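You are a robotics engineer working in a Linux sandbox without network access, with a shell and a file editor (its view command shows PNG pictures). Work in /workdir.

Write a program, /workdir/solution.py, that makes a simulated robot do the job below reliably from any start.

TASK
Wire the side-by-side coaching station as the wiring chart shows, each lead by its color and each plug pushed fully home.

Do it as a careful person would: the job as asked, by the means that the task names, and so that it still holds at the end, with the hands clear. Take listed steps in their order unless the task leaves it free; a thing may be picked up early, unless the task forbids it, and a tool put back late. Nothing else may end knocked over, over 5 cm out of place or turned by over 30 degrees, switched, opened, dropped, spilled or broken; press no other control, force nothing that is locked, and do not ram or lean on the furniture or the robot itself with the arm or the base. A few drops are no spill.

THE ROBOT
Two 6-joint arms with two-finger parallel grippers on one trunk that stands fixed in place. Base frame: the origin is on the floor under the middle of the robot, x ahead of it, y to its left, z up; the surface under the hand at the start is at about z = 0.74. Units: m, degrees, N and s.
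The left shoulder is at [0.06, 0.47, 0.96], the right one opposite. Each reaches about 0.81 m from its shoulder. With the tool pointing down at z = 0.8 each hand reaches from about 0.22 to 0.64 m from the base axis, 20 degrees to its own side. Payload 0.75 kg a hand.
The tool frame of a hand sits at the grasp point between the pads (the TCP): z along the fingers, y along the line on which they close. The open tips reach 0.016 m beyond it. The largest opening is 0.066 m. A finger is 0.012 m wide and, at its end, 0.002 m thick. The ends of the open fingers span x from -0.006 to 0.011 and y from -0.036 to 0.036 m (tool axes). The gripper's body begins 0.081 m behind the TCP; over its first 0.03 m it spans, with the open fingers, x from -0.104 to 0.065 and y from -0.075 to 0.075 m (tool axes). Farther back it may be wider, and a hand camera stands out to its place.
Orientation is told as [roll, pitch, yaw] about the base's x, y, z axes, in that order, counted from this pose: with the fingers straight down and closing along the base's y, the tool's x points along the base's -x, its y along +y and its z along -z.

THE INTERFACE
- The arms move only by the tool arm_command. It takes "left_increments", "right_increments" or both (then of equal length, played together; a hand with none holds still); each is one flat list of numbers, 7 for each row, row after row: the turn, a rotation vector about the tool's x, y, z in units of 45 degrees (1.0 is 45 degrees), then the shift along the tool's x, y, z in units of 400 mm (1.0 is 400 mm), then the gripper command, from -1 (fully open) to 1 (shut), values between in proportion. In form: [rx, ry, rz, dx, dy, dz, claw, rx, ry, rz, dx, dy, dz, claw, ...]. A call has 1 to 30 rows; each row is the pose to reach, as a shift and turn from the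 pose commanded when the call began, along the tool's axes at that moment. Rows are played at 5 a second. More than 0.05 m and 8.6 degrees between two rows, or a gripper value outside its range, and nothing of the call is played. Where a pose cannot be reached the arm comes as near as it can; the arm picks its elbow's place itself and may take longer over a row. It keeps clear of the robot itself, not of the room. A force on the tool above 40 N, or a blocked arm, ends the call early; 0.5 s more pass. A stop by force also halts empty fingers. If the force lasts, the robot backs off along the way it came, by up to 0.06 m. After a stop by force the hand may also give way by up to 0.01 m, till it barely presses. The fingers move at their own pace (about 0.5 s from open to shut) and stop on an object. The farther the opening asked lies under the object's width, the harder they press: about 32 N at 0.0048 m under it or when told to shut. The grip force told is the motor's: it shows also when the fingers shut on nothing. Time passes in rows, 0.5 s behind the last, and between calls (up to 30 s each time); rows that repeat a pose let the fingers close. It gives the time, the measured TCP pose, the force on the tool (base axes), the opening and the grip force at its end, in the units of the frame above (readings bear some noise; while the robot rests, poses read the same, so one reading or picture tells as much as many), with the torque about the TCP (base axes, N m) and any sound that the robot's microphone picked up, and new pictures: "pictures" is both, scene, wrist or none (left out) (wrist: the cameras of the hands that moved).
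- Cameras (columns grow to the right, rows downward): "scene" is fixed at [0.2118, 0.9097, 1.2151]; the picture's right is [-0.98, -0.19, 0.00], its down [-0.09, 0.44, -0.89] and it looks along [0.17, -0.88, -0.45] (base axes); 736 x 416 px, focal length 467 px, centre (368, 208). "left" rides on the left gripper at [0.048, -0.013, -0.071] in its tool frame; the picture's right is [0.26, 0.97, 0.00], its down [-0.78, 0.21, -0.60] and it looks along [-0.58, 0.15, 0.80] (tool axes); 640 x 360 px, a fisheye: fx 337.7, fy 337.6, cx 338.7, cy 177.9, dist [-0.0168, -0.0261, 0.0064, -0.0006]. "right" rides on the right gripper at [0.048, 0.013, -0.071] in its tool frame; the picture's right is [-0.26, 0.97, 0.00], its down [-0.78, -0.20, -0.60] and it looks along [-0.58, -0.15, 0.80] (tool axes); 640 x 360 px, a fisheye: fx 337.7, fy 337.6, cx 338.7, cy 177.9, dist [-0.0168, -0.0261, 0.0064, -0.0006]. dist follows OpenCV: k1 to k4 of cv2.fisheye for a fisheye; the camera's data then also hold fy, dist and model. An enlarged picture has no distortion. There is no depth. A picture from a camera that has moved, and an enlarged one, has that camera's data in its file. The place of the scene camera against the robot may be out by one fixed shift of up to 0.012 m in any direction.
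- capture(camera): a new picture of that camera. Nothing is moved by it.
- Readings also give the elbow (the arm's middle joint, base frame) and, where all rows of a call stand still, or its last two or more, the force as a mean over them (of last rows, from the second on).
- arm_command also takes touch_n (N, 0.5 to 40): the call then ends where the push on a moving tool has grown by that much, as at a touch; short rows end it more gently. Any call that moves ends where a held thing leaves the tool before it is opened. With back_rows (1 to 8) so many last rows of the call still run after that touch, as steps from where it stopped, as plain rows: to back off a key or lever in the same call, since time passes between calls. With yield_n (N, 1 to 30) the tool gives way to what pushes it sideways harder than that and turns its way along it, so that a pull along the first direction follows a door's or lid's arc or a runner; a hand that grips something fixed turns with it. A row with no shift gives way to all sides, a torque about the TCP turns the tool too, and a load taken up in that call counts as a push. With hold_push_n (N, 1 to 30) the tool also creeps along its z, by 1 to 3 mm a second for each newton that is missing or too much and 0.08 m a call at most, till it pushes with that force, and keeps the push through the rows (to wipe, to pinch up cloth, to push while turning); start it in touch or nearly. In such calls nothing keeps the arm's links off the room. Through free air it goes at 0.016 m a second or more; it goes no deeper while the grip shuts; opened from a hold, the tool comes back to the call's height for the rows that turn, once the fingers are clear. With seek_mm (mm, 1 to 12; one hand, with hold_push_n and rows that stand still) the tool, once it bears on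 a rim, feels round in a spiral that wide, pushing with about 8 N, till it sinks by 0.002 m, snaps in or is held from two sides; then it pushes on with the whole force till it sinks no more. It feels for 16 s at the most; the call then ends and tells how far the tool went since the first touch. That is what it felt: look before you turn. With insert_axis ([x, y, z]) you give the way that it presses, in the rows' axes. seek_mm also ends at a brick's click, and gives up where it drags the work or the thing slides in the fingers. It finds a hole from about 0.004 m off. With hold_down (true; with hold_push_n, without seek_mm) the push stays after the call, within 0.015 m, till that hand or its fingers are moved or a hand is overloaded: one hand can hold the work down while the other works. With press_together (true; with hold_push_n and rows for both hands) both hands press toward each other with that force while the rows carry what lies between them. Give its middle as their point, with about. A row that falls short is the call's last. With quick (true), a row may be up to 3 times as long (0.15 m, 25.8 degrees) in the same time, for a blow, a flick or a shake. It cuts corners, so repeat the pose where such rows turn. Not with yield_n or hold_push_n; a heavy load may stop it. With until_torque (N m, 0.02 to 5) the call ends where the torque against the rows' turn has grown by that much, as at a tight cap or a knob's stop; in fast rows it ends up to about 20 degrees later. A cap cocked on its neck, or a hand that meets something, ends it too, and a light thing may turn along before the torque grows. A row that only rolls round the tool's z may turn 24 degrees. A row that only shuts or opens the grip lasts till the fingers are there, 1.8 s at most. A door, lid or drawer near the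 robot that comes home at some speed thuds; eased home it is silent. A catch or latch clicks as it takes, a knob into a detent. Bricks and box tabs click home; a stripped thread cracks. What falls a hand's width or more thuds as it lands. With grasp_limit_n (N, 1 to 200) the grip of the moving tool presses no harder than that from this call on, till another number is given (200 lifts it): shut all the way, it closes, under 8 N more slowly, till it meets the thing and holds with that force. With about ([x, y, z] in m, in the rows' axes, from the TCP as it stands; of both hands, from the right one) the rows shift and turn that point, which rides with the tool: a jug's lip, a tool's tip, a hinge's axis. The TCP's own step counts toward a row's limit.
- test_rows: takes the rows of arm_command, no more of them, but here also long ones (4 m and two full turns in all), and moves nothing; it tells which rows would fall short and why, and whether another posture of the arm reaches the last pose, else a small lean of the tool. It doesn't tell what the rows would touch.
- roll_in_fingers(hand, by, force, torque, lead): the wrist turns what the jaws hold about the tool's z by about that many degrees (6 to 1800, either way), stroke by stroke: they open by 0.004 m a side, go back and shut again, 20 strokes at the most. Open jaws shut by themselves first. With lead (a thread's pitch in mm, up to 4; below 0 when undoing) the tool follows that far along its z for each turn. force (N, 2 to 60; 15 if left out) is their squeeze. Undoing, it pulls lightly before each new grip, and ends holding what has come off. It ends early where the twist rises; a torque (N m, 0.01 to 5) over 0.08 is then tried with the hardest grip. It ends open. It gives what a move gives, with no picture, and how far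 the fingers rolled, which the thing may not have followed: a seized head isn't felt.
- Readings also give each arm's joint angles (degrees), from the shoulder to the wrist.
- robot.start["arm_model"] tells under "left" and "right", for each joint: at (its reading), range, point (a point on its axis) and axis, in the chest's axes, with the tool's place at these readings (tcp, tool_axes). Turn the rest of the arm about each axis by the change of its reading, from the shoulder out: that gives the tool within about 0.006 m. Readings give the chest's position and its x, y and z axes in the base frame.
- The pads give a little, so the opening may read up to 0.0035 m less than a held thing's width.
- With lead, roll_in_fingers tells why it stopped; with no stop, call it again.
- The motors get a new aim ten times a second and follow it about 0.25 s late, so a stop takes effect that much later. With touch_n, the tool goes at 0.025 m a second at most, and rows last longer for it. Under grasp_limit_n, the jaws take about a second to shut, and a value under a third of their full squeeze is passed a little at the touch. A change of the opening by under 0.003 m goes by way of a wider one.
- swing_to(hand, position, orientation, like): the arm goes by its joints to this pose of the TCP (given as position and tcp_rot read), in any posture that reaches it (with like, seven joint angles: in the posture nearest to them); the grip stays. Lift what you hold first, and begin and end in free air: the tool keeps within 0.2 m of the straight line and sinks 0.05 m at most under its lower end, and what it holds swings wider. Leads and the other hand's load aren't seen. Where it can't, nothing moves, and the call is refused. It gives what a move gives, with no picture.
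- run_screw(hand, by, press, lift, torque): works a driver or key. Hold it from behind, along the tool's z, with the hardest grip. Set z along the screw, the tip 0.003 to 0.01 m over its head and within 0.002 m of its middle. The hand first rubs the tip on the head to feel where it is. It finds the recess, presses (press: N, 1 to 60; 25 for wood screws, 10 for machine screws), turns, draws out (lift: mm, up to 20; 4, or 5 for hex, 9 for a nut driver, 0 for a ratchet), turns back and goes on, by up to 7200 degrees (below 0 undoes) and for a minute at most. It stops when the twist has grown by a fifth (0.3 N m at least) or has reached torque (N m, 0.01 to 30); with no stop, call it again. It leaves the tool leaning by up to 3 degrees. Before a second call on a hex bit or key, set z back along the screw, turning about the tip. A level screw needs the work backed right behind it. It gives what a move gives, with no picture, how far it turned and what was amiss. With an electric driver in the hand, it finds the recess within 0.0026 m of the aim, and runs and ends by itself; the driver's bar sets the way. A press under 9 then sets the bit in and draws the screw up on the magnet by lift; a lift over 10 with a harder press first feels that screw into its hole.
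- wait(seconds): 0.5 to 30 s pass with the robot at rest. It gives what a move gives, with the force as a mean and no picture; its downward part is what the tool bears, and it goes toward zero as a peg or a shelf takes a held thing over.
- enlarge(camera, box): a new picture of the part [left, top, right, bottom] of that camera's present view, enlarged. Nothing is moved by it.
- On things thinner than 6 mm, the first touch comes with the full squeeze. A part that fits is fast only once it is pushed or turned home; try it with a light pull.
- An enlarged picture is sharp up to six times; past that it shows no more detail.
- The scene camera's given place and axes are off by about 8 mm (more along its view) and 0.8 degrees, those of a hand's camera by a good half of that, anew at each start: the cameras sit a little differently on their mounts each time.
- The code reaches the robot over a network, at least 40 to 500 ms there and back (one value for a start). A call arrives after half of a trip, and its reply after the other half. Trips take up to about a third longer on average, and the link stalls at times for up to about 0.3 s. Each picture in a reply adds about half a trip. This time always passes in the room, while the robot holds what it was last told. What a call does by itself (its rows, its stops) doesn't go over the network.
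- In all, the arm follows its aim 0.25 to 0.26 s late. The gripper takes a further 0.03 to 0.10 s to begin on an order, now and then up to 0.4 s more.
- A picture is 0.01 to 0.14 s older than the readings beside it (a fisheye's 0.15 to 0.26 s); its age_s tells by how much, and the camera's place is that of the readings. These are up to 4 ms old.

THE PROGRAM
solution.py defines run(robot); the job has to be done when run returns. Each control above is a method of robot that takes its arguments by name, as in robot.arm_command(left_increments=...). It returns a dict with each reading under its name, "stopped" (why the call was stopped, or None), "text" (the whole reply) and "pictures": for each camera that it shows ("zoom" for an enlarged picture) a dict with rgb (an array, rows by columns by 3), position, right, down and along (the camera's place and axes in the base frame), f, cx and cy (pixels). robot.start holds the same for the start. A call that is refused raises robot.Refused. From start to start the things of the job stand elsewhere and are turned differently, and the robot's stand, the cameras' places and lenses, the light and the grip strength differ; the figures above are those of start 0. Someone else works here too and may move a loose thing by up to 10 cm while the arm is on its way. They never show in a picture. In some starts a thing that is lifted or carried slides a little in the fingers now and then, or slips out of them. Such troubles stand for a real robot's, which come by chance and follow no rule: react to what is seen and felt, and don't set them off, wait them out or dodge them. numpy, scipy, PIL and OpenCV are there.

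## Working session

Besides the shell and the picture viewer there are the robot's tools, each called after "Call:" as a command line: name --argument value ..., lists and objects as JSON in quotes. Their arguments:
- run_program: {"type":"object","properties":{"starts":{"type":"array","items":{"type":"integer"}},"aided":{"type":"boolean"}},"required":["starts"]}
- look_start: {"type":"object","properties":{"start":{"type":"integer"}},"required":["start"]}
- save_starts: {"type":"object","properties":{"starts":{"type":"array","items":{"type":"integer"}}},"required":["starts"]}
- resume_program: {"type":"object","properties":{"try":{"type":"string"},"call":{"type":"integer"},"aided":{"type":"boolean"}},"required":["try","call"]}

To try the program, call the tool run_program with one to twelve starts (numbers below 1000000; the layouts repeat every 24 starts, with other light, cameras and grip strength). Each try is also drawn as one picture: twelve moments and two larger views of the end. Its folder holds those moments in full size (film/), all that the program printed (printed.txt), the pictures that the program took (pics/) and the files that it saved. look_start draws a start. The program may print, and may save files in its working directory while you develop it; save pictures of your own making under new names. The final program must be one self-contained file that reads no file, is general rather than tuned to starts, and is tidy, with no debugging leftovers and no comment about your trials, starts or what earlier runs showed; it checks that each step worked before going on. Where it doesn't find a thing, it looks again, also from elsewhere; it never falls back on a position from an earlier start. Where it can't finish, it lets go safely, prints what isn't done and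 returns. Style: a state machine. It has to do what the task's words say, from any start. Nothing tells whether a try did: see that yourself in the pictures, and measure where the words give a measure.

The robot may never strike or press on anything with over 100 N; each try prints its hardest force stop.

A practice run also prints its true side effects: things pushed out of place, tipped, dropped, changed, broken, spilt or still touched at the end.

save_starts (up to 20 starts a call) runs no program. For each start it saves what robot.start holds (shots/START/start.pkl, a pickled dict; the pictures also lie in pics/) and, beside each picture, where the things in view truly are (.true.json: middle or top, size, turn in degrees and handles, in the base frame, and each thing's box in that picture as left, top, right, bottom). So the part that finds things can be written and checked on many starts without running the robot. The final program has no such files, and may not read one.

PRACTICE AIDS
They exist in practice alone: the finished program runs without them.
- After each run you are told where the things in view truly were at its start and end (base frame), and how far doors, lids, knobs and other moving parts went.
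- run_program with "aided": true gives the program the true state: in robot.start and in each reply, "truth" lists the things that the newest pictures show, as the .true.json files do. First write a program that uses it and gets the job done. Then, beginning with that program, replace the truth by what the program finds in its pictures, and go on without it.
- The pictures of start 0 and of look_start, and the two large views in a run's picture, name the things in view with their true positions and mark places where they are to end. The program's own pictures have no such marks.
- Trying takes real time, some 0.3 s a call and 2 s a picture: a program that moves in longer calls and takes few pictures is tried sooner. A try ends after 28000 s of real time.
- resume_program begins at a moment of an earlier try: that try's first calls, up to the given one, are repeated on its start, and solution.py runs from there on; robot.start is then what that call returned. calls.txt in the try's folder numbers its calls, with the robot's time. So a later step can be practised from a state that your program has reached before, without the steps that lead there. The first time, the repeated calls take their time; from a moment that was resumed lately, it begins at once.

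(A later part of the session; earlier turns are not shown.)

```bash
cd /workdir; cat src/80_job.py
```

```text
# ---------------------------------------------------------------- the job

PATIENCE = 12  # setbacks with one lead before it is given up
MOST_STEPS = 900
MOST_INTERRUPTIONS = 20
# For the left arm: where along the devices it looks, its camera's heading and dip in degrees, and its distance.
CALIBRATION_VIEWS = ((250, 0, 55, 340), (150, -30, 50, 320), (50, -55, 42, 300), (320, 35, 62, 280),
                     (200, -10, 70, 300), (300, -20, 45, 340), (100, -40, 60, 360), (220, 20, 50, 380))


class Job:
    """The state machine: each state is a method that returns the next one."""

    def __init__(self, robot):
        self.robot, self.table = robot, Table()
        station = find_station(robot.start["pictures"]["scene"])
        self.arms = [Arm(robot, name, station) for name in ("left", "right")]
        self.arm = self.arms[1]  # the arm that is over the table; the other is parked
        self.wiring = {}  # socket: colour
        self.confirmed = set()  # sockets whose plug was seen home since a lead was last moved
        self.snapped = set()  # sockets whose plug was heard to snap in
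        self.setbacks, self.presses = Counter(), Counter()
        self.last_seen = {colour: [] for colour in SHAPES}  # colour: where its loose plugs were when the lead was last moved, the one taken first
        self.colour = self.socket = self.grasp = self.stuck = self.tow = self.home = None
        self.held = None  # what is in the fingers, with its pose in the tool's axes
        self.misses, self.tipping = 0, 1

    def run(self):
        state, interruptions = self.calibrate, 0
        for _ in range(MOST_STEPS):
            note("==", state.__name__, self.colour, self.socket and self.socket.name, self.setbacks[self.colour])  #DEV
            if _state["t"] > DEV_LIMIT or state.__name__ == DEV_STOP: break  #DEV
            try:
                state = state()
            except (Interrupted, self.robot.Refused) as reason:
                self.setback(f"a move was interrupted ({reason})")
                state, interruptions = self.recover, interruptions + 1
            except Exception: import traceback; note("!! BUG", traceback.format_exc().replace("\n", " | ")[-700:]); state, interruptions = self.recover, interruptions + 5  #DEV
            if state is None or interruptions > MOST_INTERRUPTIONS:
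                break
        self.finish()

    def finish(self):
        """Lets go, takes the hand clear and tells what is not done."""
        for step in [self.put_back] * self.holding + [self.let_go] * (self.arm.opening == 0) + [self.arm.park]:
            try:
                step()
            except (Interrupted, self.robot.Refused) as reason:
                print("A last move was interrupted:", reason)
        missing = [f"{colour} lead into {socket.name}" for socket, colour in self.wiring.items() if socket not in self.confirmed]
        if missing or not self.wiring:
            print("Not done, or not seen done:", ", ".join(missing) or "all leads; the chart was not read")
        else:
            print("All plugs are home.")

    def use(self, arm):
        if arm is not self.arm:
            self.arm.park()
        self.arm = arm
        return arm

    def face(self, point, distance, heading, dip, arms=None):
        """Takes a hand to where its camera sees the point from about that direction (degrees)."""
        options = []
        for arm, swing, nod in product(arms or self.arms, (0, -25, 25, -50, 50, -80, 80, 180), (0, -12, 12, -25)):
            pose = arm.viewing(point, (heading + swing) * DEG, (dip + nod) * DEG, distance)
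            change = min(abs(swing), 220 - abs(swing)) / 50 + abs(nod) / 20 + 1.5 * (arm is not self.arm)
            options.append((arm.strain(pose) + change + 20 - self.table.clearance(pose, OPEN), arm, pose))
        _, arm, pose = min(options, key=lambda option: option[0])
        self.use(arm).opening = OPEN
        arm.fly(pose)
        return arm

    def setback(self, reason, weight=1.0):
        self.setbacks[self.colour] += weight
        return note("!!", reason)  #DEV
        print(f"{self.colour} lead: {reason}" if self.colour else reason)

    def vacant(self, colour):
        return [socket for socket, wired in self.wiring.items() if wired == colour and socket not in self.table.seated]

    # States that look round

    def calibrate(self):
        """Calibrates each arm against the devices."""
        for arm in self.arms:
            learnt = 0
            for y, heading, dip, distance in CALIBRATION_VIEWS:
                focus = np.array([0, arm.side * y, SOCKET_HEIGHT])
                self.face(focus, distance, arm.side * heading, dip, [arm])
                mounted = arm.find_mount()
                learnt += arm.learn_from(arm.look(focus, 170), focus)
                if learnt >= 4 and mounted:
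                    break
        return self.read_chart

    def read_chart(self):
        """Reads from the chart which colour goes into which socket."""
        for y, heading, dip in ((0, 25, 30), (120, -25, 30), (-120, 10, 35), (60, 40, 25), (-60, -40, 25)):
            guess = BEHIND_DEVICES.shifted(y * Y)
            arm = self.face(guess.p, 520, heading, dip)
            chart = find_chart(arm.look(guess.p, 360), guess, spread((3, 1, 5), (25, 80, 10)))
            if chart:
                view = arm.look(chart.p, 240)
                chart = find_chart(view, chart, spread(1, 5))
            if chart and (wiring := read_wiring(view, chart)):
                self.wiring = wiring
                note("wiring", list(wiring.values()))  #DEV
                return self.survey
        return None

    def survey(self):
        """Looks over the table for all plugs."""
        for y in (-290, -110, 70, 250, 430):
            self.scan(np.array([-115, y, 0]), 70, SHAPES)
        return self.choose

    def scan(self, point, heading, colours):
        view = self.face(point, 300, -np.copysign(heading, point[1]), 72).look(point, 175)
        self.arm.learn_from(view, np.array([0, np.clip(point[1], -360, 360), SOCKET_HEIGHT]))
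        return view, self.table.update(view, colours)

    def search(self):
        """Looks for the lead's loose plugs, each time where they are likeliest to be."""
        hints = self.last_seen[self.colour] + [plug.middle for plug in self.table.plugs(self.colour)]
        search = Search(self.colour, hints, [socket.centre for socket in self.vacant(self.colour)])
        for count in range(9):
            heading = (70, 70, 20, 110)[(count + int(self.setbacks[self.colour])) % 4]
            search.take_in(*self.scan(search.likeliest, heading, [self.colour] if count else SHAPES))
            if self.table.all_found(self.colour):
                break
        return self.choose_grasp

    # States that take a plug

    def choose(self):
        """Picks the lead to go on with: a begun one, or one that lies near the devices and on top of the others."""
        table = self.table

        def turn_of(colour):
            plugs, ends = table.plugs(colour), [socket.y for socket, wired in self.wiring.items() if wired == colour]
            others = [plug for other in SHAPES if other != colour for plug in table.plugs(other)]
            burying = sum(table.buries(socket, others) for socket in self.vacant(colour))
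            covered = sum(table.in_the_way(plug)[0] for plug in plugs)
            distance = -max((plug.middle[0] for plug in plugs), default=-150)
            begun = (colour == self.colour) + (table.unplugged(colour) == 1)
            return self.setbacks[colour] // 4, distance + 0.2 * np.ptp(ends) + 150 * (burying + covered - begun)

        leads = [colour for colour in SHAPES if table.unplugged(colour) and self.setbacks[colour] < PATIENCE]
        if not leads:
            return self.inspect
        note("order", *[f"{c}:{turn_of(c)[1]:.0f}" for c in leads])  #DEV
        self.colour, self.tow = min(leads, key=turn_of), None
        table.whim = min(self.setbacks[self.colour] / 2, 2)
        return self.choose_grasp if table.all_found(self.colour) else self.search

    def choose_grasp(self):
        """Picks the plug, its socket and the grasp.

        The plug nearer the devices goes first, as the stiff cable would drag it against them otherwise,
        and into the socket that leaves the cable uncrossed.
        """
        table, options = self.table, []
        plugs, sockets = table.plugs(self.colour), self.vacant(self.colour)
        for plug in plugs:
            others = [other for other in plugs if other is not plug]
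            dragging = sum(ramp(other.middle[0], -170, -110) * ramp(other.middle[0] - plug.middle[0], 5, 25) for other in others)
            hindrance, failures = table.in_the_way(plug)[0], table.failures(plug)
            trouble = 12 * dragging - 4 * table.trust(plug)
            options.append((trouble + 11, plug, None, None))
            for socket in sockets:
                direct = table.direct_grasp(self.arms, plug, socket)
                grasp = direct or table.any_grasp(self.arms, plug)
                crossed = sum(plug.footprint.inv(other.middle)[1] for other in others) * sum(end.y - socket.y for end in sockets) < -1
                if grasp:
                    cost = min(grasp.cost, 4) + 3 * (direct is None) + 4 * crossed + 4 * table.buries(socket, others)
                    options.append((trouble + cost + 8 * hindrance + 5.5 * (failures % 3), plug, grasp, socket))
        _, self.stuck, self.grasp, self.socket = min(options, key=lambda option: option[0], default=(None,) * 4)
        if self.grasp: note("grasp", self.grasp.arm.name, self.grasp.plug.middle, self.grasp.plug.pose.heading / DEG, "lean", self.grasp.lean / DEG, "roll", self.grasp.roll / DEG, self.grasp.backward, _)  #DEV
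        return self.approach if self.grasp else self.choose_cord

    def choose_cord(self):
        """For a plug that is out of sight or cannot be gripped, picks a piece of its cable to draw it out by."""
        table, stuck = self.table, self.stuck
        seated = [Plug(colour, Pose(p=socket.centre)) for socket, colour in table.seated.items() if colour == self.colour]
        self.setback("a plug cannot be gripped where it lies" if stuck else "no loose plug is in sight", 0.5)
        if not stuck and not seated:
            return self.choose
        plug = stuck or seated[0]
        point = plug.footprint((-60 if stuck else -130, 0, 0))
        heading = -np.copysign(70, point[1]) + 40 * table.whim * table.random.uniform(-1, 1)
        view = self.face(point, 300, heading, 75).look(point, 190)
        found = table.update(view, [self.colour])
        if stuck:
            table.failed.append(stuck)
            table.forget(stuck)
            plug = next((other for other in found if other.is_at(stuck, 12)), stuck)
            path, end, unseen = follow_cord(view, plug), plug.middle, 25
        else:
            path = follow_cord(view, plug)
            path = path[np.cumprod(path[:, 0] > -265) > 0][::-1]
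            end, unseen = path[0], CORD_LENGTH + 25 - 5 * len(path)
        options = []
        for length, piece in list(cord_pieces(path, self.colour))[:50:2]:
            hindrance = table.in_the_way(piece)[0] + 0.2 * table.failures(piece)
            if hindrance < 0.2 + 0.25 * table.whim and len(options) < 5 and (grasp := table.any_grasp(self.arms, piece)):
                options.append((grasp.cost + 12 * hindrance + length / 30, grasp, Tow(end, unseen + length)))
                mark([view], "cord", piece.pose @ Pose(p=(-13, 0, 0)))  #DEV
        if not options:
            return self.choose
        _, self.grasp, self.tow = min(options, key=lambda option: option[0])
        note("cord", self.grasp.arm.name, self.grasp.plug.middle, self.grasp.plug.pose.heading / DEG, "lean", self.grasp.lean / DEG, "roll", self.grasp.roll / DEG, self.grasp.backward, self.tow)  #DEV
        return self.approach

    def approach(self):
        """Hovers over the plug, sees just how it lies and makes sure that the grasp suits that."""
        table, grasp, arm = self.table, self.grasp, self.use(self.grasp.arm)
        arm.opening, expected = 44, grasp.plug
        arm.fly(grasp.hover)
        view = arm.look(expected.middle, 60)
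        plug = table.close_look(view, expected)
        mark([view], *(("cord", plug.pose @ Pose(p=(-13, 0, 0))) if self.tow else (self.colour, plug.pose))); truth_note("hover", arm, plug.pose, self.colour); note("close", plug.score)  #DEV
        if plug.score < (0.2 if self.tow else 0.42):
            table.failed.append(expected)
            self.setback("it is not where it was seen", 0.25)
            return self.choose
        grasp.plug, grasp.along, grasp.covered = plug, table.in_the_way(plug)[1], crossed_by_cable(view, plug)
        grasp.room = TIGHT_ROOM if table.beside(plug, grasp.along, 13) > 0.06 or table.failures(plug) % 2 else JAW_ROOM
        note("hindrance", *table.in_the_way(plug), "pitch", plug.pitch / DEG, "roll", plug.roll / DEG, "covered", grasp.covered, "room", grasp.room)  #DEV
        unmoved = np.all(abs(expected.footprint.step_to(plug.footprint)) < spread(15, 12))
        if unmoved and abs(wrap(2 * (plug.roll - expected.roll))) < 30 * DEG and abs(plug.pitch - expected.pitch) < 12 * DEG:
            if table.grasp_cost(grasp) < np.inf and arm.can_reach(grasp.pose(JAW_ROOM, 1)):
                return self.take
            table.failed.append(plug)
        self.setback("it does not lie as it seemed to", 0.25)
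        return self.choose

    def take(self):
        """Lowers the fingertips to the table either side of the plug and grips it."""
        grasp, arm, plug, table = self.grasp, self.arm, self.grasp.plug, self.table
        arm.opening = grasp.width + grasp.room
        for height in (24, 19, 15):
            arm.go(grasp.pose(grasp.room, height), pace=0.4)
            if abs(arm.pose.step_to(grasp.pose(grasp.room, height))[4]) < grasp.room / 6:
                break
        self.confirmed.clear()
        self.last_seen[self.colour] = [plug.middle] + [other.middle for other in table.plugs(self.colour) if other is not plug]
        table.loose = [other for other in table.loose if other.colour != self.colour]
        room = 3 if grasp.roll else TIGHT_ROOM  # a rolled hand gets deep enough only with its fingers close together
        above, goal = grasp.pose(grasp.room, 2.5 if grasp.roll else 5), grasp.pose(room)
        arm.go(above, pace=0.2, free=False)
        if arm.pose.p[2] > above.p[2] + 3.5 and arm.force[2] > 10:
            table.failed.append(plug)
            self.setback("a finger came down on something")
            return self.let_go
        arm.opening = grasp.width + room
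        if grasp.roll:
            arm.grip(arm.opening)
        for height in (0, -1.5, -3):
            arm.go(goal.shifted(height * Z), pace=0.2, free=False)
            if arm.pose.p[2] < goal.p[2] + 1.2 or arm.force[2] > 9:
                break
        aloft = max(arm.pose.p[2] - goal.p[2], 0)
        arm.grip(0)
        self.held, self.misses = replace(plug, pose=goal.shifted(aloft * Z).inv @ grasp.axis), 0
        truth_note("gripped", arm, arm.pose @ self.held.pose, self.colour); note("aloft", aloft, arm.gap)  #DEV
        if self.holding and arm.thickness < plug.shape.width + 2.5:
            return self.lift
        table.failed.append(plug)
        self.setback("something else is between the fingers" if self.holding else "the fingers shut on nothing")
        return self.let_go

    @property
    def holding(self):
        return self.held is not None and self.arm.thickness > 0.6 * self.held.shape.height

    def lift(self):
        """Draws the plug out from under a cable that crosses it, lifts it and sees how it sits in the fingers."""
        arm, grasp, held = self.arm, self.grasp, self.held
        if self.tow:
            arm.go(arm.pose.shifted(20 * Z), pace=0.3)
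            return self.put_down if self.holding else self.let_go
        back = -40 * grasp.covered * grasp.plug.footprint.R[:, 0]
        if self.table.clearance(arm.pose.shifted(back), 20) < 2 or arm.strain(grasp.hover.shifted(back)) == np.inf:
            back = 0 * back
        arm.go(arm.pose.shifted(4 * Z), arm.pose.shifted(back + 12 * Z), grasp.hover.shifted(back), pace=0.3)
        if not self.holding:
            self.table.failed.append(grasp.plug)
            self.setback("the plug slipped out")
            return self.let_go
        if abs(arm.thickness - held.shape.width) > 0.8:
            self.setback("the plug is not held by its sides")
            return self.put_down
        if not grasp.backward:
            view = arm.look_at_held(arm.pose(held.middle), 45)
            seen = held_plug(view, replace(held, pose=arm.pose @ held.pose), 0.04)
            mark([view], self.colour, seen.pose); note("lifted", seen.score, held.pose.step_to(arm.pose.inv @ seen.pose) / spread(1, 1)); truth_note("lifted", arm, seen.pose, self.colour)  #DEV
            if seen.score > 0.25:
                held.pose = arm.pose.inv @ seen.pose
        return self.carry if self.find_home() else self.put_down

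    def find_home(self):
        """Works out the held plug's pose in its socket. Tells whether the hand can bring it there as it holds it."""
        tool = self.held.pose.inv
        strain, self.home = entry(self.arm, self.socket, tool)
        return strain < np.inf and self.table.clearance(self.home @ tool, 24) > 0.5 and (self.home @ tool)(np.vstack(HAND))[:, 2].min() > 8

    # States that plug it in

    def carry(self):
        """Takes the plug to just in front of its socket."""
        self.arm.fly(self.home.shifted(-31 * X) @ self.held.pose.inv, height=65, pace=0.7)
        return self.align

    def align(self):
        """Sees the plug and the socket together, and brings the tip up to the hole with all joints going forward."""
        arm, socket, held = self.arm, self.socket, self.held
        if not self.holding:
            self.setback("the plug slipped out")
            return self.let_go
        view = arm.look_at_held(socket.centre - 20 * X, 60)
        finger = view.hidden
        view.hidden = view.built | view.cover([part.at(arm.pose @ held.pose) for part in held.parts], 2.5)
        arm.learn_from(view, socket.centre)
        view.hidden, view.maps, tool = finger, {}, view.pose @ arm.mount.inv
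        seen = held_plug(view, replace(held, pose=tool @ held.pose), 0.04 if self.misses else 0.1)
        mark([view], self.colour, seen.pose); note("in hand", seen.score, held.pose.step_to(tool.inv @ seen.pose) / spread(1, 1)); truth_note("align", arm, seen.pose, self.colour)  #DEV
        if seen.score > 0.25:
            held.pose = tool.inv @ seen.pose
        if self.misses > (2 if seen.score > 0.36 else 0) or not self.find_home():
            self.setback("the plug does not go in as it is held")
            return self.put_down
        touch = arm.pose @ tool.inv @ self.home @ Pose(p=-held.shape.tip[0] * X) @ held.pose.inv
        for _ in range(3):
            for back in (11.5, 7, 2.5):
                arm.go(touch.shifted(-back * X), pace=0.3)
            if np.linalg.norm((arm.pose @ held.pose).p[1:] - (touch @ held.pose).p[1:]) < 1.3:
                break
        truth_note("before", arm, Pose(p=socket.centre - held.shape.tip[0] * X) @ held.pose.inv @ touch.inv @ arm.pose @ held.pose, self.colour)  #DEV
        return self.insert

    def insert(self):
        """Pushes the plug in till it snaps home, or backs off if it does not get there."""
        arm, socket, seated = self.arm, self.socket, self.table.seated
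        seated[socket] = self.colour
        self.snapped.discard(socket)
        for force, seek in ((19, 1.5 + self.misses), (24, 4)):
            if arm.push(force, seek):
                truth_note("pushed", arm, arm.pose @ self.held.pose, self.colour)  #DEV
                self.snapped.add(socket)
                del self.last_seen[self.colour][0]
                return self.let_go
            truth_note("pushed", arm, arm.pose @ self.held.pose, self.colour)  #DEV
            off = (arm.pose @ self.held.pose).p - socket.centre
            if not -0.5 * self.held.shape.tip[0] < off[0] < 4 or np.linalg.norm(off[1:]) > 4:
                mark([arm.look(self.socket.centre - 10 * X, 30)], self.colour, arm.pose @ self.held.pose)  #DEV
                arm.go(self.home.shifted(-31 * X) @ self.held.pose.inv, pace=0.2, rest=1)
                if not self.holding:
                    break
                del seated[socket]
                self.misses += 1
                return self.align
        self.let_go()
        return self.check

    def put_down(self):
        """Lays down what is held where the plug can be taken better; one held by its flat faces is rolled to tip over."""
        arm, held = self.arm, self.held
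        if self.tow:
            pose = self.table.towing_place(arm, held, self.tow)
        else:
            on_side = not held.shape.round and abs(arm.thickness - held.shape.height) < 1
            lay = self.grasp.plug.roll
            if on_side:
                self.tipping = -np.sign(lay) if 20 * DEG < abs(lay) < 80 * DEG else -self.tipping
            pose = self.table.resting_place(self.arms, arm, held, self.socket, on_side * self.tipping * 54 * DEG)
        self.setbacks[self.colour] += 0.4
        if pose is None:
            return self.put_back
        self.last_seen[self.colour][0] = pose.p
        arm.fly(pose.shifted(15 * Z), height=25 if self.tow else 45, pace=0.6)
        arm.go(pose, pace=0.2, free=False)
        return self.let_go

    def put_back(self):
        """Lays what is held back where it was taken."""
        self.table.failed.append(self.grasp.plug)
        self.held = None
        self.arm.fly(self.grasp.pose(JAW_ROOM, 20), height=45, pace=0.4)
        self.arm.go(self.grasp.pose(JAW_ROOM, 4), pace=0.2, free=False)
        return self.let_go

    def let_go(self):
        """Opens the fingers a little and takes them clear: a rolled hand sideways first, any other straight up."""
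        arm = self.arm
        arm.grip(np.clip(arm.gap + 10, 18, 32))
        self.held, back = None, -arm.pose.R[:, 2]
        if abs(arm.pose.R[2, 1]) > 0.6:
            arm.shift(25 * back * (1, 1, 0.2), 45 * back + 30 * Z)
        else:
            arm.shift(18 * Z + 4 * back, 30 * back + (90 if self.tow else 30) * Z)
        return self.choose

    def recover(self):
        """After an interrupted move: lays back what is still held, or else lets go and lifts the hand."""
        if self.holding:
            return self.put_back
        self.let_go()
        return self.choose if self.wiring else self.calibrate

    # States that check the work

    def inspect(self):
        """Has each plug checked that has not been seen home since a lead was last moved."""
        due = [socket for socket, colour in self.table.seated.items() if socket not in self.confirmed and self.presses[socket] < 5]
        self.socket = max(due, key=lambda socket: self.arm.side * socket.y, default=None)
        return self.check if due else None

    def check(self):
        """Looks along the devices' front at how deep the plug sits in its socket, and at its neighbours."""
        socket, seated = self.socket, self.table.seated
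        point = socket.centre - 10 * X - 40 * self.arm.side * Y
        view = self.face(point, 220, -np.copysign(80, socket.y), 68).look(point, 95)
        self.arm.learn_from(view, socket.centre)
        seen = {other: seated_plug(view, other, seated[other]) for other in seated if abs(other.y - point[1]) < 65}
        for other, plug in seen.items():
            tried = other in self.snapped or self.presses[other]
            if tried and plug.score > 0.33 and plug.pose.p[0] > -0.9 - 0.3 * min(self.presses[other], 2):
                self.confirmed.add(other)
        if socket in self.confirmed:
            return self.choose
        self.colour = seated[socket]
        if seen[socket].score > 0.25:
            self.setback("the plug is not fully home")
            self.grasp = Grasp(self.arm, seen[socket], 0, 0)
            return self.press
        del seated[socket]
        self.last_seen[self.colour], self.presses[socket] = [socket.centre - 50 * X], 0
        self.setback("the plug is not in its socket")
        return self.choose

    def press(self):
        """Grips a plug that stands out of its socket, by turns at its body and behind it, and pushes it home."""
        socket, plug = self.socket, self.grasp.plug
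        self.presses[socket] += 1
        along = -BODY_LENGTH - 8 if self.presses[socket] % 2 else GRIP_AT - 2
        grips = [(arm, Pose(p=plug.pose.p) @ grip_pose(lean, 6, along), lean) for arm, lean in product(self.arms, LEANS)]
        arm, pose, _ = min(grips, key=lambda grip: grip[0].strain(grip[1].shifted(10 * X)) + abs(grip[2] - 26 * DEG))
        self.use(arm).opening = plug.across + JAW_ROOM
        arm.fly(pose.shifted((-12, 0, 35)))
        for offset in ((-8, 0, 18), (-4, 0, 1), (0, 0, 0)):
            arm.go(pose.shifted(offset), pace=0.3)
        arm.grip(0)
        arm.push(24, 4)
        self.let_go()
        return self.check


def run(robot):
    Job(robot).run()
    flush()  #DEV
```

```bash
cd /workdir; cat src/70_plan.py
```

```text
# ---------------------------------------------------------------- planning

LEANS = np.radians([22, 30, 16, 38, 46])
ROLLS = np.radians([0, -12, 12, -22, 22, -30, 30])
SLANT = np.radians([2.2, 0, 1.5])  # half of the roll and yaw that a socket's play allows a plug
GRIP_AT = -15.5  # the middle of the pads along a plug
JAW_ROOM, TIGHT_ROOM = 13.0, 7.0  # how much wider than a plug the fingers open, in the clear and among other things
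SHADOW_OR_THING = 0.6  # how much a black patch on the table counts as clutter
AROUND_PLUG = grid(range(-33, 18, 3), range(-21, 22, 3), (0,))


def shove(pose, goal):
    """How far a move to the goal drives a plug back along its stiff cable, whose loop then pushes other things."""
    return max((pose.p - goal) @ pose.R[:, 0], 0)


def grip_pose(lean, depth, along=GRIP_AT):
    """The tool in a plug's frame, with the fingertips `depth` past the plug's axis."""
    R = tool_axes(0, lean)
    tips = grid((-1.5, 8.5), (0,), (16,)) @ R.T
    middle = tips.mean(axis=0)
    on_axis = middle - R[:, 2] * (middle[2] - tips[:, 2].min() - depth) / R[2, 2]
    return Pose(R, along * X - on_axis)


def entry(arm, socket, tool):
    """The strain, and the plug's pose when home, if held by a tool at this pose in its frame.

    Where the socket is at the end of the arm's reach, the plug is slanted a little toward the shoulder.
    """
    options = []
    for share in (0, 1, 2):
        home = Pose(turn(-arm.side * share * SLANT), socket.centre)
        options.append((max(arm.strain(home.shifted(x * X) @ tool) for x in (3, -30)) + 0.4 * share, home))
    return min(options, key=lambda option: option[0])


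@lru_cache(maxsize=None)
def entry_strain(arm, socket, lean):
    return entry(arm, socket, grip_pose(lean, 6))[0]


@dataclass
class Grasp:
    """A way of taking a plug off the table."""
    arm: Arm
    plug: Plug
    lean: float
    roll: float
    backward: bool = False
    along: float = GRIP_AT
    room: float = JAW_ROOM
    covered: bool = False
    cost: float = np.inf

    @property
    def axis(self):
        """The plug's frame once the shut fingers have set it square to them."""
        return Pose(self.plug.footprint.R @ turn(self.plug.pitch * Y) @ turn(self.roll * X), self.plug.pose.p)

    @property
    def width(self):
        return self.plug.span(self.axis.R[:, 1])

    @property
    def squaring(self):
        """How far the fingers roll a flat plug as they shut."""
        return 0.0 if self.plug.shape.round else wrap(4 * (self.roll - self.plug.roll)) / 4

    def pose(self, room, height=0.0):
        """The tool this high above where its fingers, `room` wider than the plug, reach down round it."""
        axis, about = self.axis, Pose(turn(np.pi * self.backward * Z), self.along * X)
        pose = axis @ about @ grip_pose(self.lean, 6, 0)
        lowest = min(pose(part.points)[:, 2].min() for part in fingers(self.width + room, FINGER))
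        return pose.shifted(axis.R[:, 2] * max(-lowest, 0) / axis.R[2, 2] + height * Z)

    @property
    def hover(self):
        pose = self.pose(JAW_ROOM, 50)
        return pose.shifted(-30 * pose.R[:, 2] * (1, 1, 0))


@dataclass
class Tow:
    """A plug that is to be drawn by its cable: where it is or was lost from sight, and how far it is from the grip."""
    end: np.ndarray
    length: float


class Search:
    """The odds that a lead's missing plug lies at each place on the table."""
    PLACES = np.moveaxis(np.mgrid[-300:81:20, -580:621:20, 6:7][..., 0], 0, -1).astype(float)

    def __init__(self, colour, hints, ends):
        x, y, _ = np.moveaxis(self.PLACES, -1, 0)
        self.colour, self.room = colour, np.where((x > 0) & (abs(y) < 410) | (x < -270), 0.1, 1)
        self.odds = self.room * (0.001 + 0.05 * self.near(np.mean(ends, axis=0), 250) + sum(self.near(hint, 50) for hint in hints))

    def near(self, point, reach):
        return np.exp(-0.5 * np.sum((self.PLACES - point) ** 2, axis=-1) / reach ** 2)

    @property
    def likeliest(self):
        return self.PLACES.reshape(-1, 3)[ndimage.gaussian_filter(self.odds, 2.5, mode="constant").argmax()]

    def take_in(self, view, plugs):
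        """Lowers the odds where the view shows the table, and raises them at glimpses of the lead and at unclear plugs."""
        uv = view.project(self.PLACES)
        glimpsed = (sample(view.hidden | view.built, uv, 255) == 0) & (view.pixels_per_mm(self.PLACES) > 0.7)
        coloured = sample(cv2.dilate(view.likeness(self.colour) * (view.hidden | view.built == 0), np.ones((25, 25))), uv) > 0.6
        clear = ndimage.minimum_filter(view.shows_well(self.PLACES), 3)
        self.odds *= np.where(clear, 0.03 + 0.2 * coloured, np.where(coloured, 1.5, 0.9 - 0.75 * glimpsed))
        self.odds += sum(self.odds.max() * self.room * self.near(plug.middle, 40) for plug in plugs if plug.score < 0.45)


class Table:
    """What is known to lie on the table and to sit in the sockets."""
    CORNER = np.array([-320.0, -640.0])
    CELLS = (440, 1280)

    def __init__(self):
        self.loose, self.seated = [], {}
        self.failed = []  # plugs as they lay when a try at taking them failed
        self.random, self.whim = np.random.default_rng(0), 0.0  # whim: how much chance varies the choice of grasp
        self.clutter = np.full(self.CELLS, 0.3, np.float32)
        self.cells = np.dstack([np.moveaxis(np.indices(self.CELLS), 0, -1) + self.CORNER + 0.5, np.full(self.CELLS, 2.0)])

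    def update(self, view, colours):
        """Takes over what the view shows: the clutter, and the loose plugs of these colours."""
        seen = view.shows_well(self.cells)
        things = np.max([view.likeness(colour) * (SHADOW_OR_THING if colour == "black" else 1) for colour in SHAPES], axis=0)
        self.clutter[seen] = sample(things, view.project(self.cells[seen]))
        view.built = view.built | view.cover([part.at(Pose(p=socket.centre)) for socket, colour in self.seated.items()
                                              for part in SHAPES[colour].parts(colour)], 3.0)
        found = [plug for colour in colours for plug in find_plugs(view, colour)]
        for plug in found: mark([view], plug.colour, plug.pose); note("    plug", plug.colour, plug.middle, plug.pose.heading / DEG, plug.score, plug.roll / DEG)  #DEV

        def same(new, old, within):
            return new.colour == old.colour and view.apart(new.middle, old.middle) < within

        def outdated(old):
            body = old.pose(grid(range(-34, 0, 4), (-2, 2), (0,)))
            gone = view.shows_well(body).all() and sample(view.likeness(old.colour), view.project(body)).mean() < 0.2
            return gone or any(same(new, old, 12) and (new.score > old.score - 0.1 or not same(new, old, 7)) for new in found)

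        kept = [old for old in self.loose if not outdated(old)]
        self.loose = kept + [new for new in found if not any(same(new, old, 12) for old in kept)]
        return found

    def close_look(self, view, expected):
        """Takes over a close view of a plug or a piece of cable, and returns that as the view shows it."""
        self.forget(expected)
        found = self.update(view, [expected.colour])
        if expected.shape is CORD:
            return sharpened(view, refit(view, expected, spread((0, 0, 4), (1, 4, 0))), spread(0.5, 0.4))
        near = [plug for plug in found if view.apart(plug.middle, expected.middle) < 25]
        if not any(view.apart(plug.pose.p, expected.pose.p) < 8 for plug in near):
            near.append(expected)
        plug = max((judged(view, lying_plug(view, guess)) for guess in near),
                   key=lambda plug: plug.score - view.apart(plug.middle, expected.middle) / 100)
        self.loose = [other for other in self.loose if other.colour != plug.colour or view.apart(other.middle, plug.middle) > 10] + [plug]
        return plug

    def failures(self, plug):
        return sum(plug.is_at(other, 15) for other in self.failed)

    def trust(self, plug):
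        return min(plug.score, 0.65) - 0.05 * self.failures(plug) * (plug.score < 0.6)

    def unplugged(self, colour):
        return 2 - list(self.seated.values()).count(colour)

    def plugs(self, colour, least=0.3):
        """The likeliest loose plugs of a lead."""
        likely = [plug for plug in self.loose if plug.colour == colour and self.trust(plug) > least]
        return sorted(likely, key=self.trust, reverse=True)[:self.unplugged(colour)]

    def all_found(self, colour):
        return len(self.plugs(colour, 0.45)) == self.unplugged(colour)

    def buries(self, socket, plugs):
        """How much a plug in this socket would stand in the way of taking these loose ones."""
        return sum(ramp(abs(plug.middle[1] - socket.y), 45, 20) * ramp(plug.middle[0], -150, -50) for plug in plugs)

    def forget(self, plug):
        self.loose = [other for other in self.loose if not plug.is_at(other, 8)]

    def litter(self, points):
        """The share of these places on the table that something covers."""
        return sample(self.clutter, (points[:, :2] - self.CORNER)[:, ::-1], 1.0).mean()

    def beside(self, plug, along, width):
        """The share of two strips, either side of a plug at this place along it, that something covers."""
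        strip = grid(along + np.arange(-7, 7), plug.across / 2 + np.arange(2, width), (0,))
        places = plug.footprint(np.vstack([strip, strip * (1, -1, 1)]))
        others = [other.footprint.inv(places) + BODY_LENGTH / 2 * X for other in self.loose if other.score > 0.5 and not plug.is_at(other, 10)]
        return max([self.litter(places)] + [np.all(abs(local) < (15, 7, 1), axis=1).mean() for local in others])

    def in_the_way(self, plug):
        """How much lies where the fingers would close on a plug, at the best place along it, and that place."""
        return min((self.beside(plug, x, 9) + abs(x - GRIP_AT) / 40, x) for x in GRIP_AT + np.arange(-3, 3))

    def clearance(self, pose, opening):
        """The hand's distance from the devices, the chart's side of the table and the seated plugs."""
        boxes = [[(150, -450, 0), (500, 450, 300)]]
        for part in DEVICES:
            low, high = part.points.min(axis=0), part.points.max(axis=0)
            boxes += [[low, (*high[:2], (2 * DEVICE_HEIGHT + high[2]) / 3)], [low + 30 * X, high + 10 * Z]]
        boxes += [socket.centre + [(-40, -7, -6), (0, 7, 6)] for socket in self.seated]
        low, high = np.array(boxes, float).transpose(1, 0, 2)[:, :, None]
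        points = pose(hand_points(round(opening)))
        points = points[points[:, 0] > -60]
        return np.linalg.norm(points - np.clip(points, low, high), axis=2).min(initial=20)

    def grasp_cost(self, grasp):
        if abs(grasp.squaring) > 31 * DEG:
            return np.inf
        pose = grasp.pose(JAW_ROOM)
        cost = grasp.arm.strain(pose)
        if cost == np.inf or pose(np.vstack(HAND))[:, 2].min() < 5:
            return np.inf
        room = min(self.clearance(pose, grasp.width + JAW_ROOM), self.clearance(grasp.hover, 44))
        if room < 2 or grasp.arm.strain(grasp.hover) == np.inf:
            return np.inf
        cost += self.whim * self.random.random() + (grasp.squaring / (24 * DEG)) ** 4
        return cost + 2 * ramp(room, 9, 2) + (grasp.roll / (18 * DEG)) ** 2 + abs(grasp.lean - LEANS[0]) / (30 * DEG)

    def direct_grasp(self, arms, plug, socket, rolls=ROLLS):
        """The easiest grasp with which the same hand can also put the plug into the socket, or None."""
        grasps, rolls = [], [roll for roll in rolls if plug.shape.round or abs(roll - plug.roll) < 45 * DEG]
        for arm, lean in product(arms, LEANS):
            strain = entry_strain(arm, socket, lean)
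            for roll in rolls if strain < np.inf else ():
                grasps.append(Grasp(arm, plug, lean, roll))
                grasps[-1].cost = 1.5 * strain + 0.4 * (lean < LEANS[0]) + self.grasp_cost(grasps[-1])
        return min((grasp for grasp in grasps if grasp.cost < np.inf), key=lambda grasp: grasp.cost, default=None)

    def any_grasp(self, arms, plug):
        """The easiest grasp for moving the plug on the table, or None."""
        grasps = [Grasp(arm, plug, *how) for arm in arms for how in product(np.radians([22, 0, 38, -20]), ROLLS, (False, True))]
        for grasp in grasps:
            grasp.cost = self.grasp_cost(grasp) + grasp.backward
        return min((grasp for grasp in grasps if grasp.cost < np.inf), key=lambda grasp: grasp.cost, default=None)

    def set_down(self, arm, pose, held):
        """The pose lowered till the fingertips or what they hold all but touch the table, or None if it is awkward."""
        points = np.vstack([hand_points(round(arm.gap + 6)), held.points])
        pose = pose.shifted((2.5 - pose(points)[:, 2].min()) * Z)
        return pose if arm.strain(pose) < 1.2 and self.clearance(pose, 30) > 8 and pose(held.middle)[2] < 30 else None

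    def resting_place(self, arms, arm, held, socket, roll):
        """The tool's pose that lays the held plug, rolled, on a bare spot from which it can be plugged in."""
        now = arm.pose @ held.pose
        anchors = [end.centre for end, colour in self.seated.items() if colour == held.colour]
        spots = [Pose(turn(heading * DEG * Z), (x, y, held.shape.height / 2))
                 for x, y, heading in product(range(-135, -50, 25), range(-420, 440, 30), range(-90, 181, 30))]

        def trouble(spot):
            taut = any(np.linalg.norm(spot.p - anchor) > 300 for anchor in anchors)
            way = np.linalg.norm(spot.p - now.p) + 1.5 * abs(spot.p[1] - socket.y) + 2 * shove(now, spot.p)
            turning = abs(wrap(spot.heading - now.heading)) + 0.8 * abs(spot.heading)
            return 10 * taut + 12 * self.litter(spot(AROUND_PLUG)) + way / 300 + turning / 3

        easiest = 1.5 * min(entry_strain(taker, socket, lean) for taker, lean in product(arms, LEANS))
        fallback = None
        for spot in sorted(spots, key=trouble)[:400]:
            pose = self.set_down(arm, spot @ Pose(turn(roll * X)) @ held.pose.inv, held)
            grasp = pose and self.direct_grasp(arms, replace(held, pose=spot), socket, (0,))
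            if grasp and grasp.cost < easiest + 2 + self.whim:
                return pose
            fallback = fallback or pose
        return fallback

    def towing_place(self, arm, held, tow):
        """The tool's pose that lays the held cable so that its plug is drawn onto a bare spot in the open."""
        now = arm.pose @ held.pose
        anchors = [end.centre - 60 * X for end, colour in self.seated.items() if colour == held.colour]
        slack = [max(CORD_LENGTH - tow.length - 40, np.linalg.norm(now.p - anchor)) for anchor in anchors]

        def trouble(spot):
            taut = any(np.linalg.norm(spot - anchor) > most for anchor, most in zip(anchors, slack))
            drawn = np.linalg.norm(spot - tow.end) - tow.length
            landing = tow.end + unit(spot - tow.end) * drawn
            outside = max(abs(landing[0] + 130) - 55, 0) + max(40 - drawn, 0)
            litter = self.litter(landing + AROUND_PLUG) + 0.3 * self.litter(spot + AROUND_PLUG)
            return 100 * taut + outside / 20 + 6 * litter + np.linalg.norm(spot - now.p) / 120

        for spot in sorted(grid(range(-200, -50, 20), range(-480, 500, 20), (2,)), key=trouble)[:60]:
            swing = wrap(np.arctan2(*(tow.end - spot)[1::-1]) - now.heading)
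            for share in (0.7, 0.35, 0):
                pose = self.set_down(arm, Pose(turn((now.heading + share * swing) * Z), spot) @ held.pose.inv, held)
                if pose:
                    return pose
        return None
```

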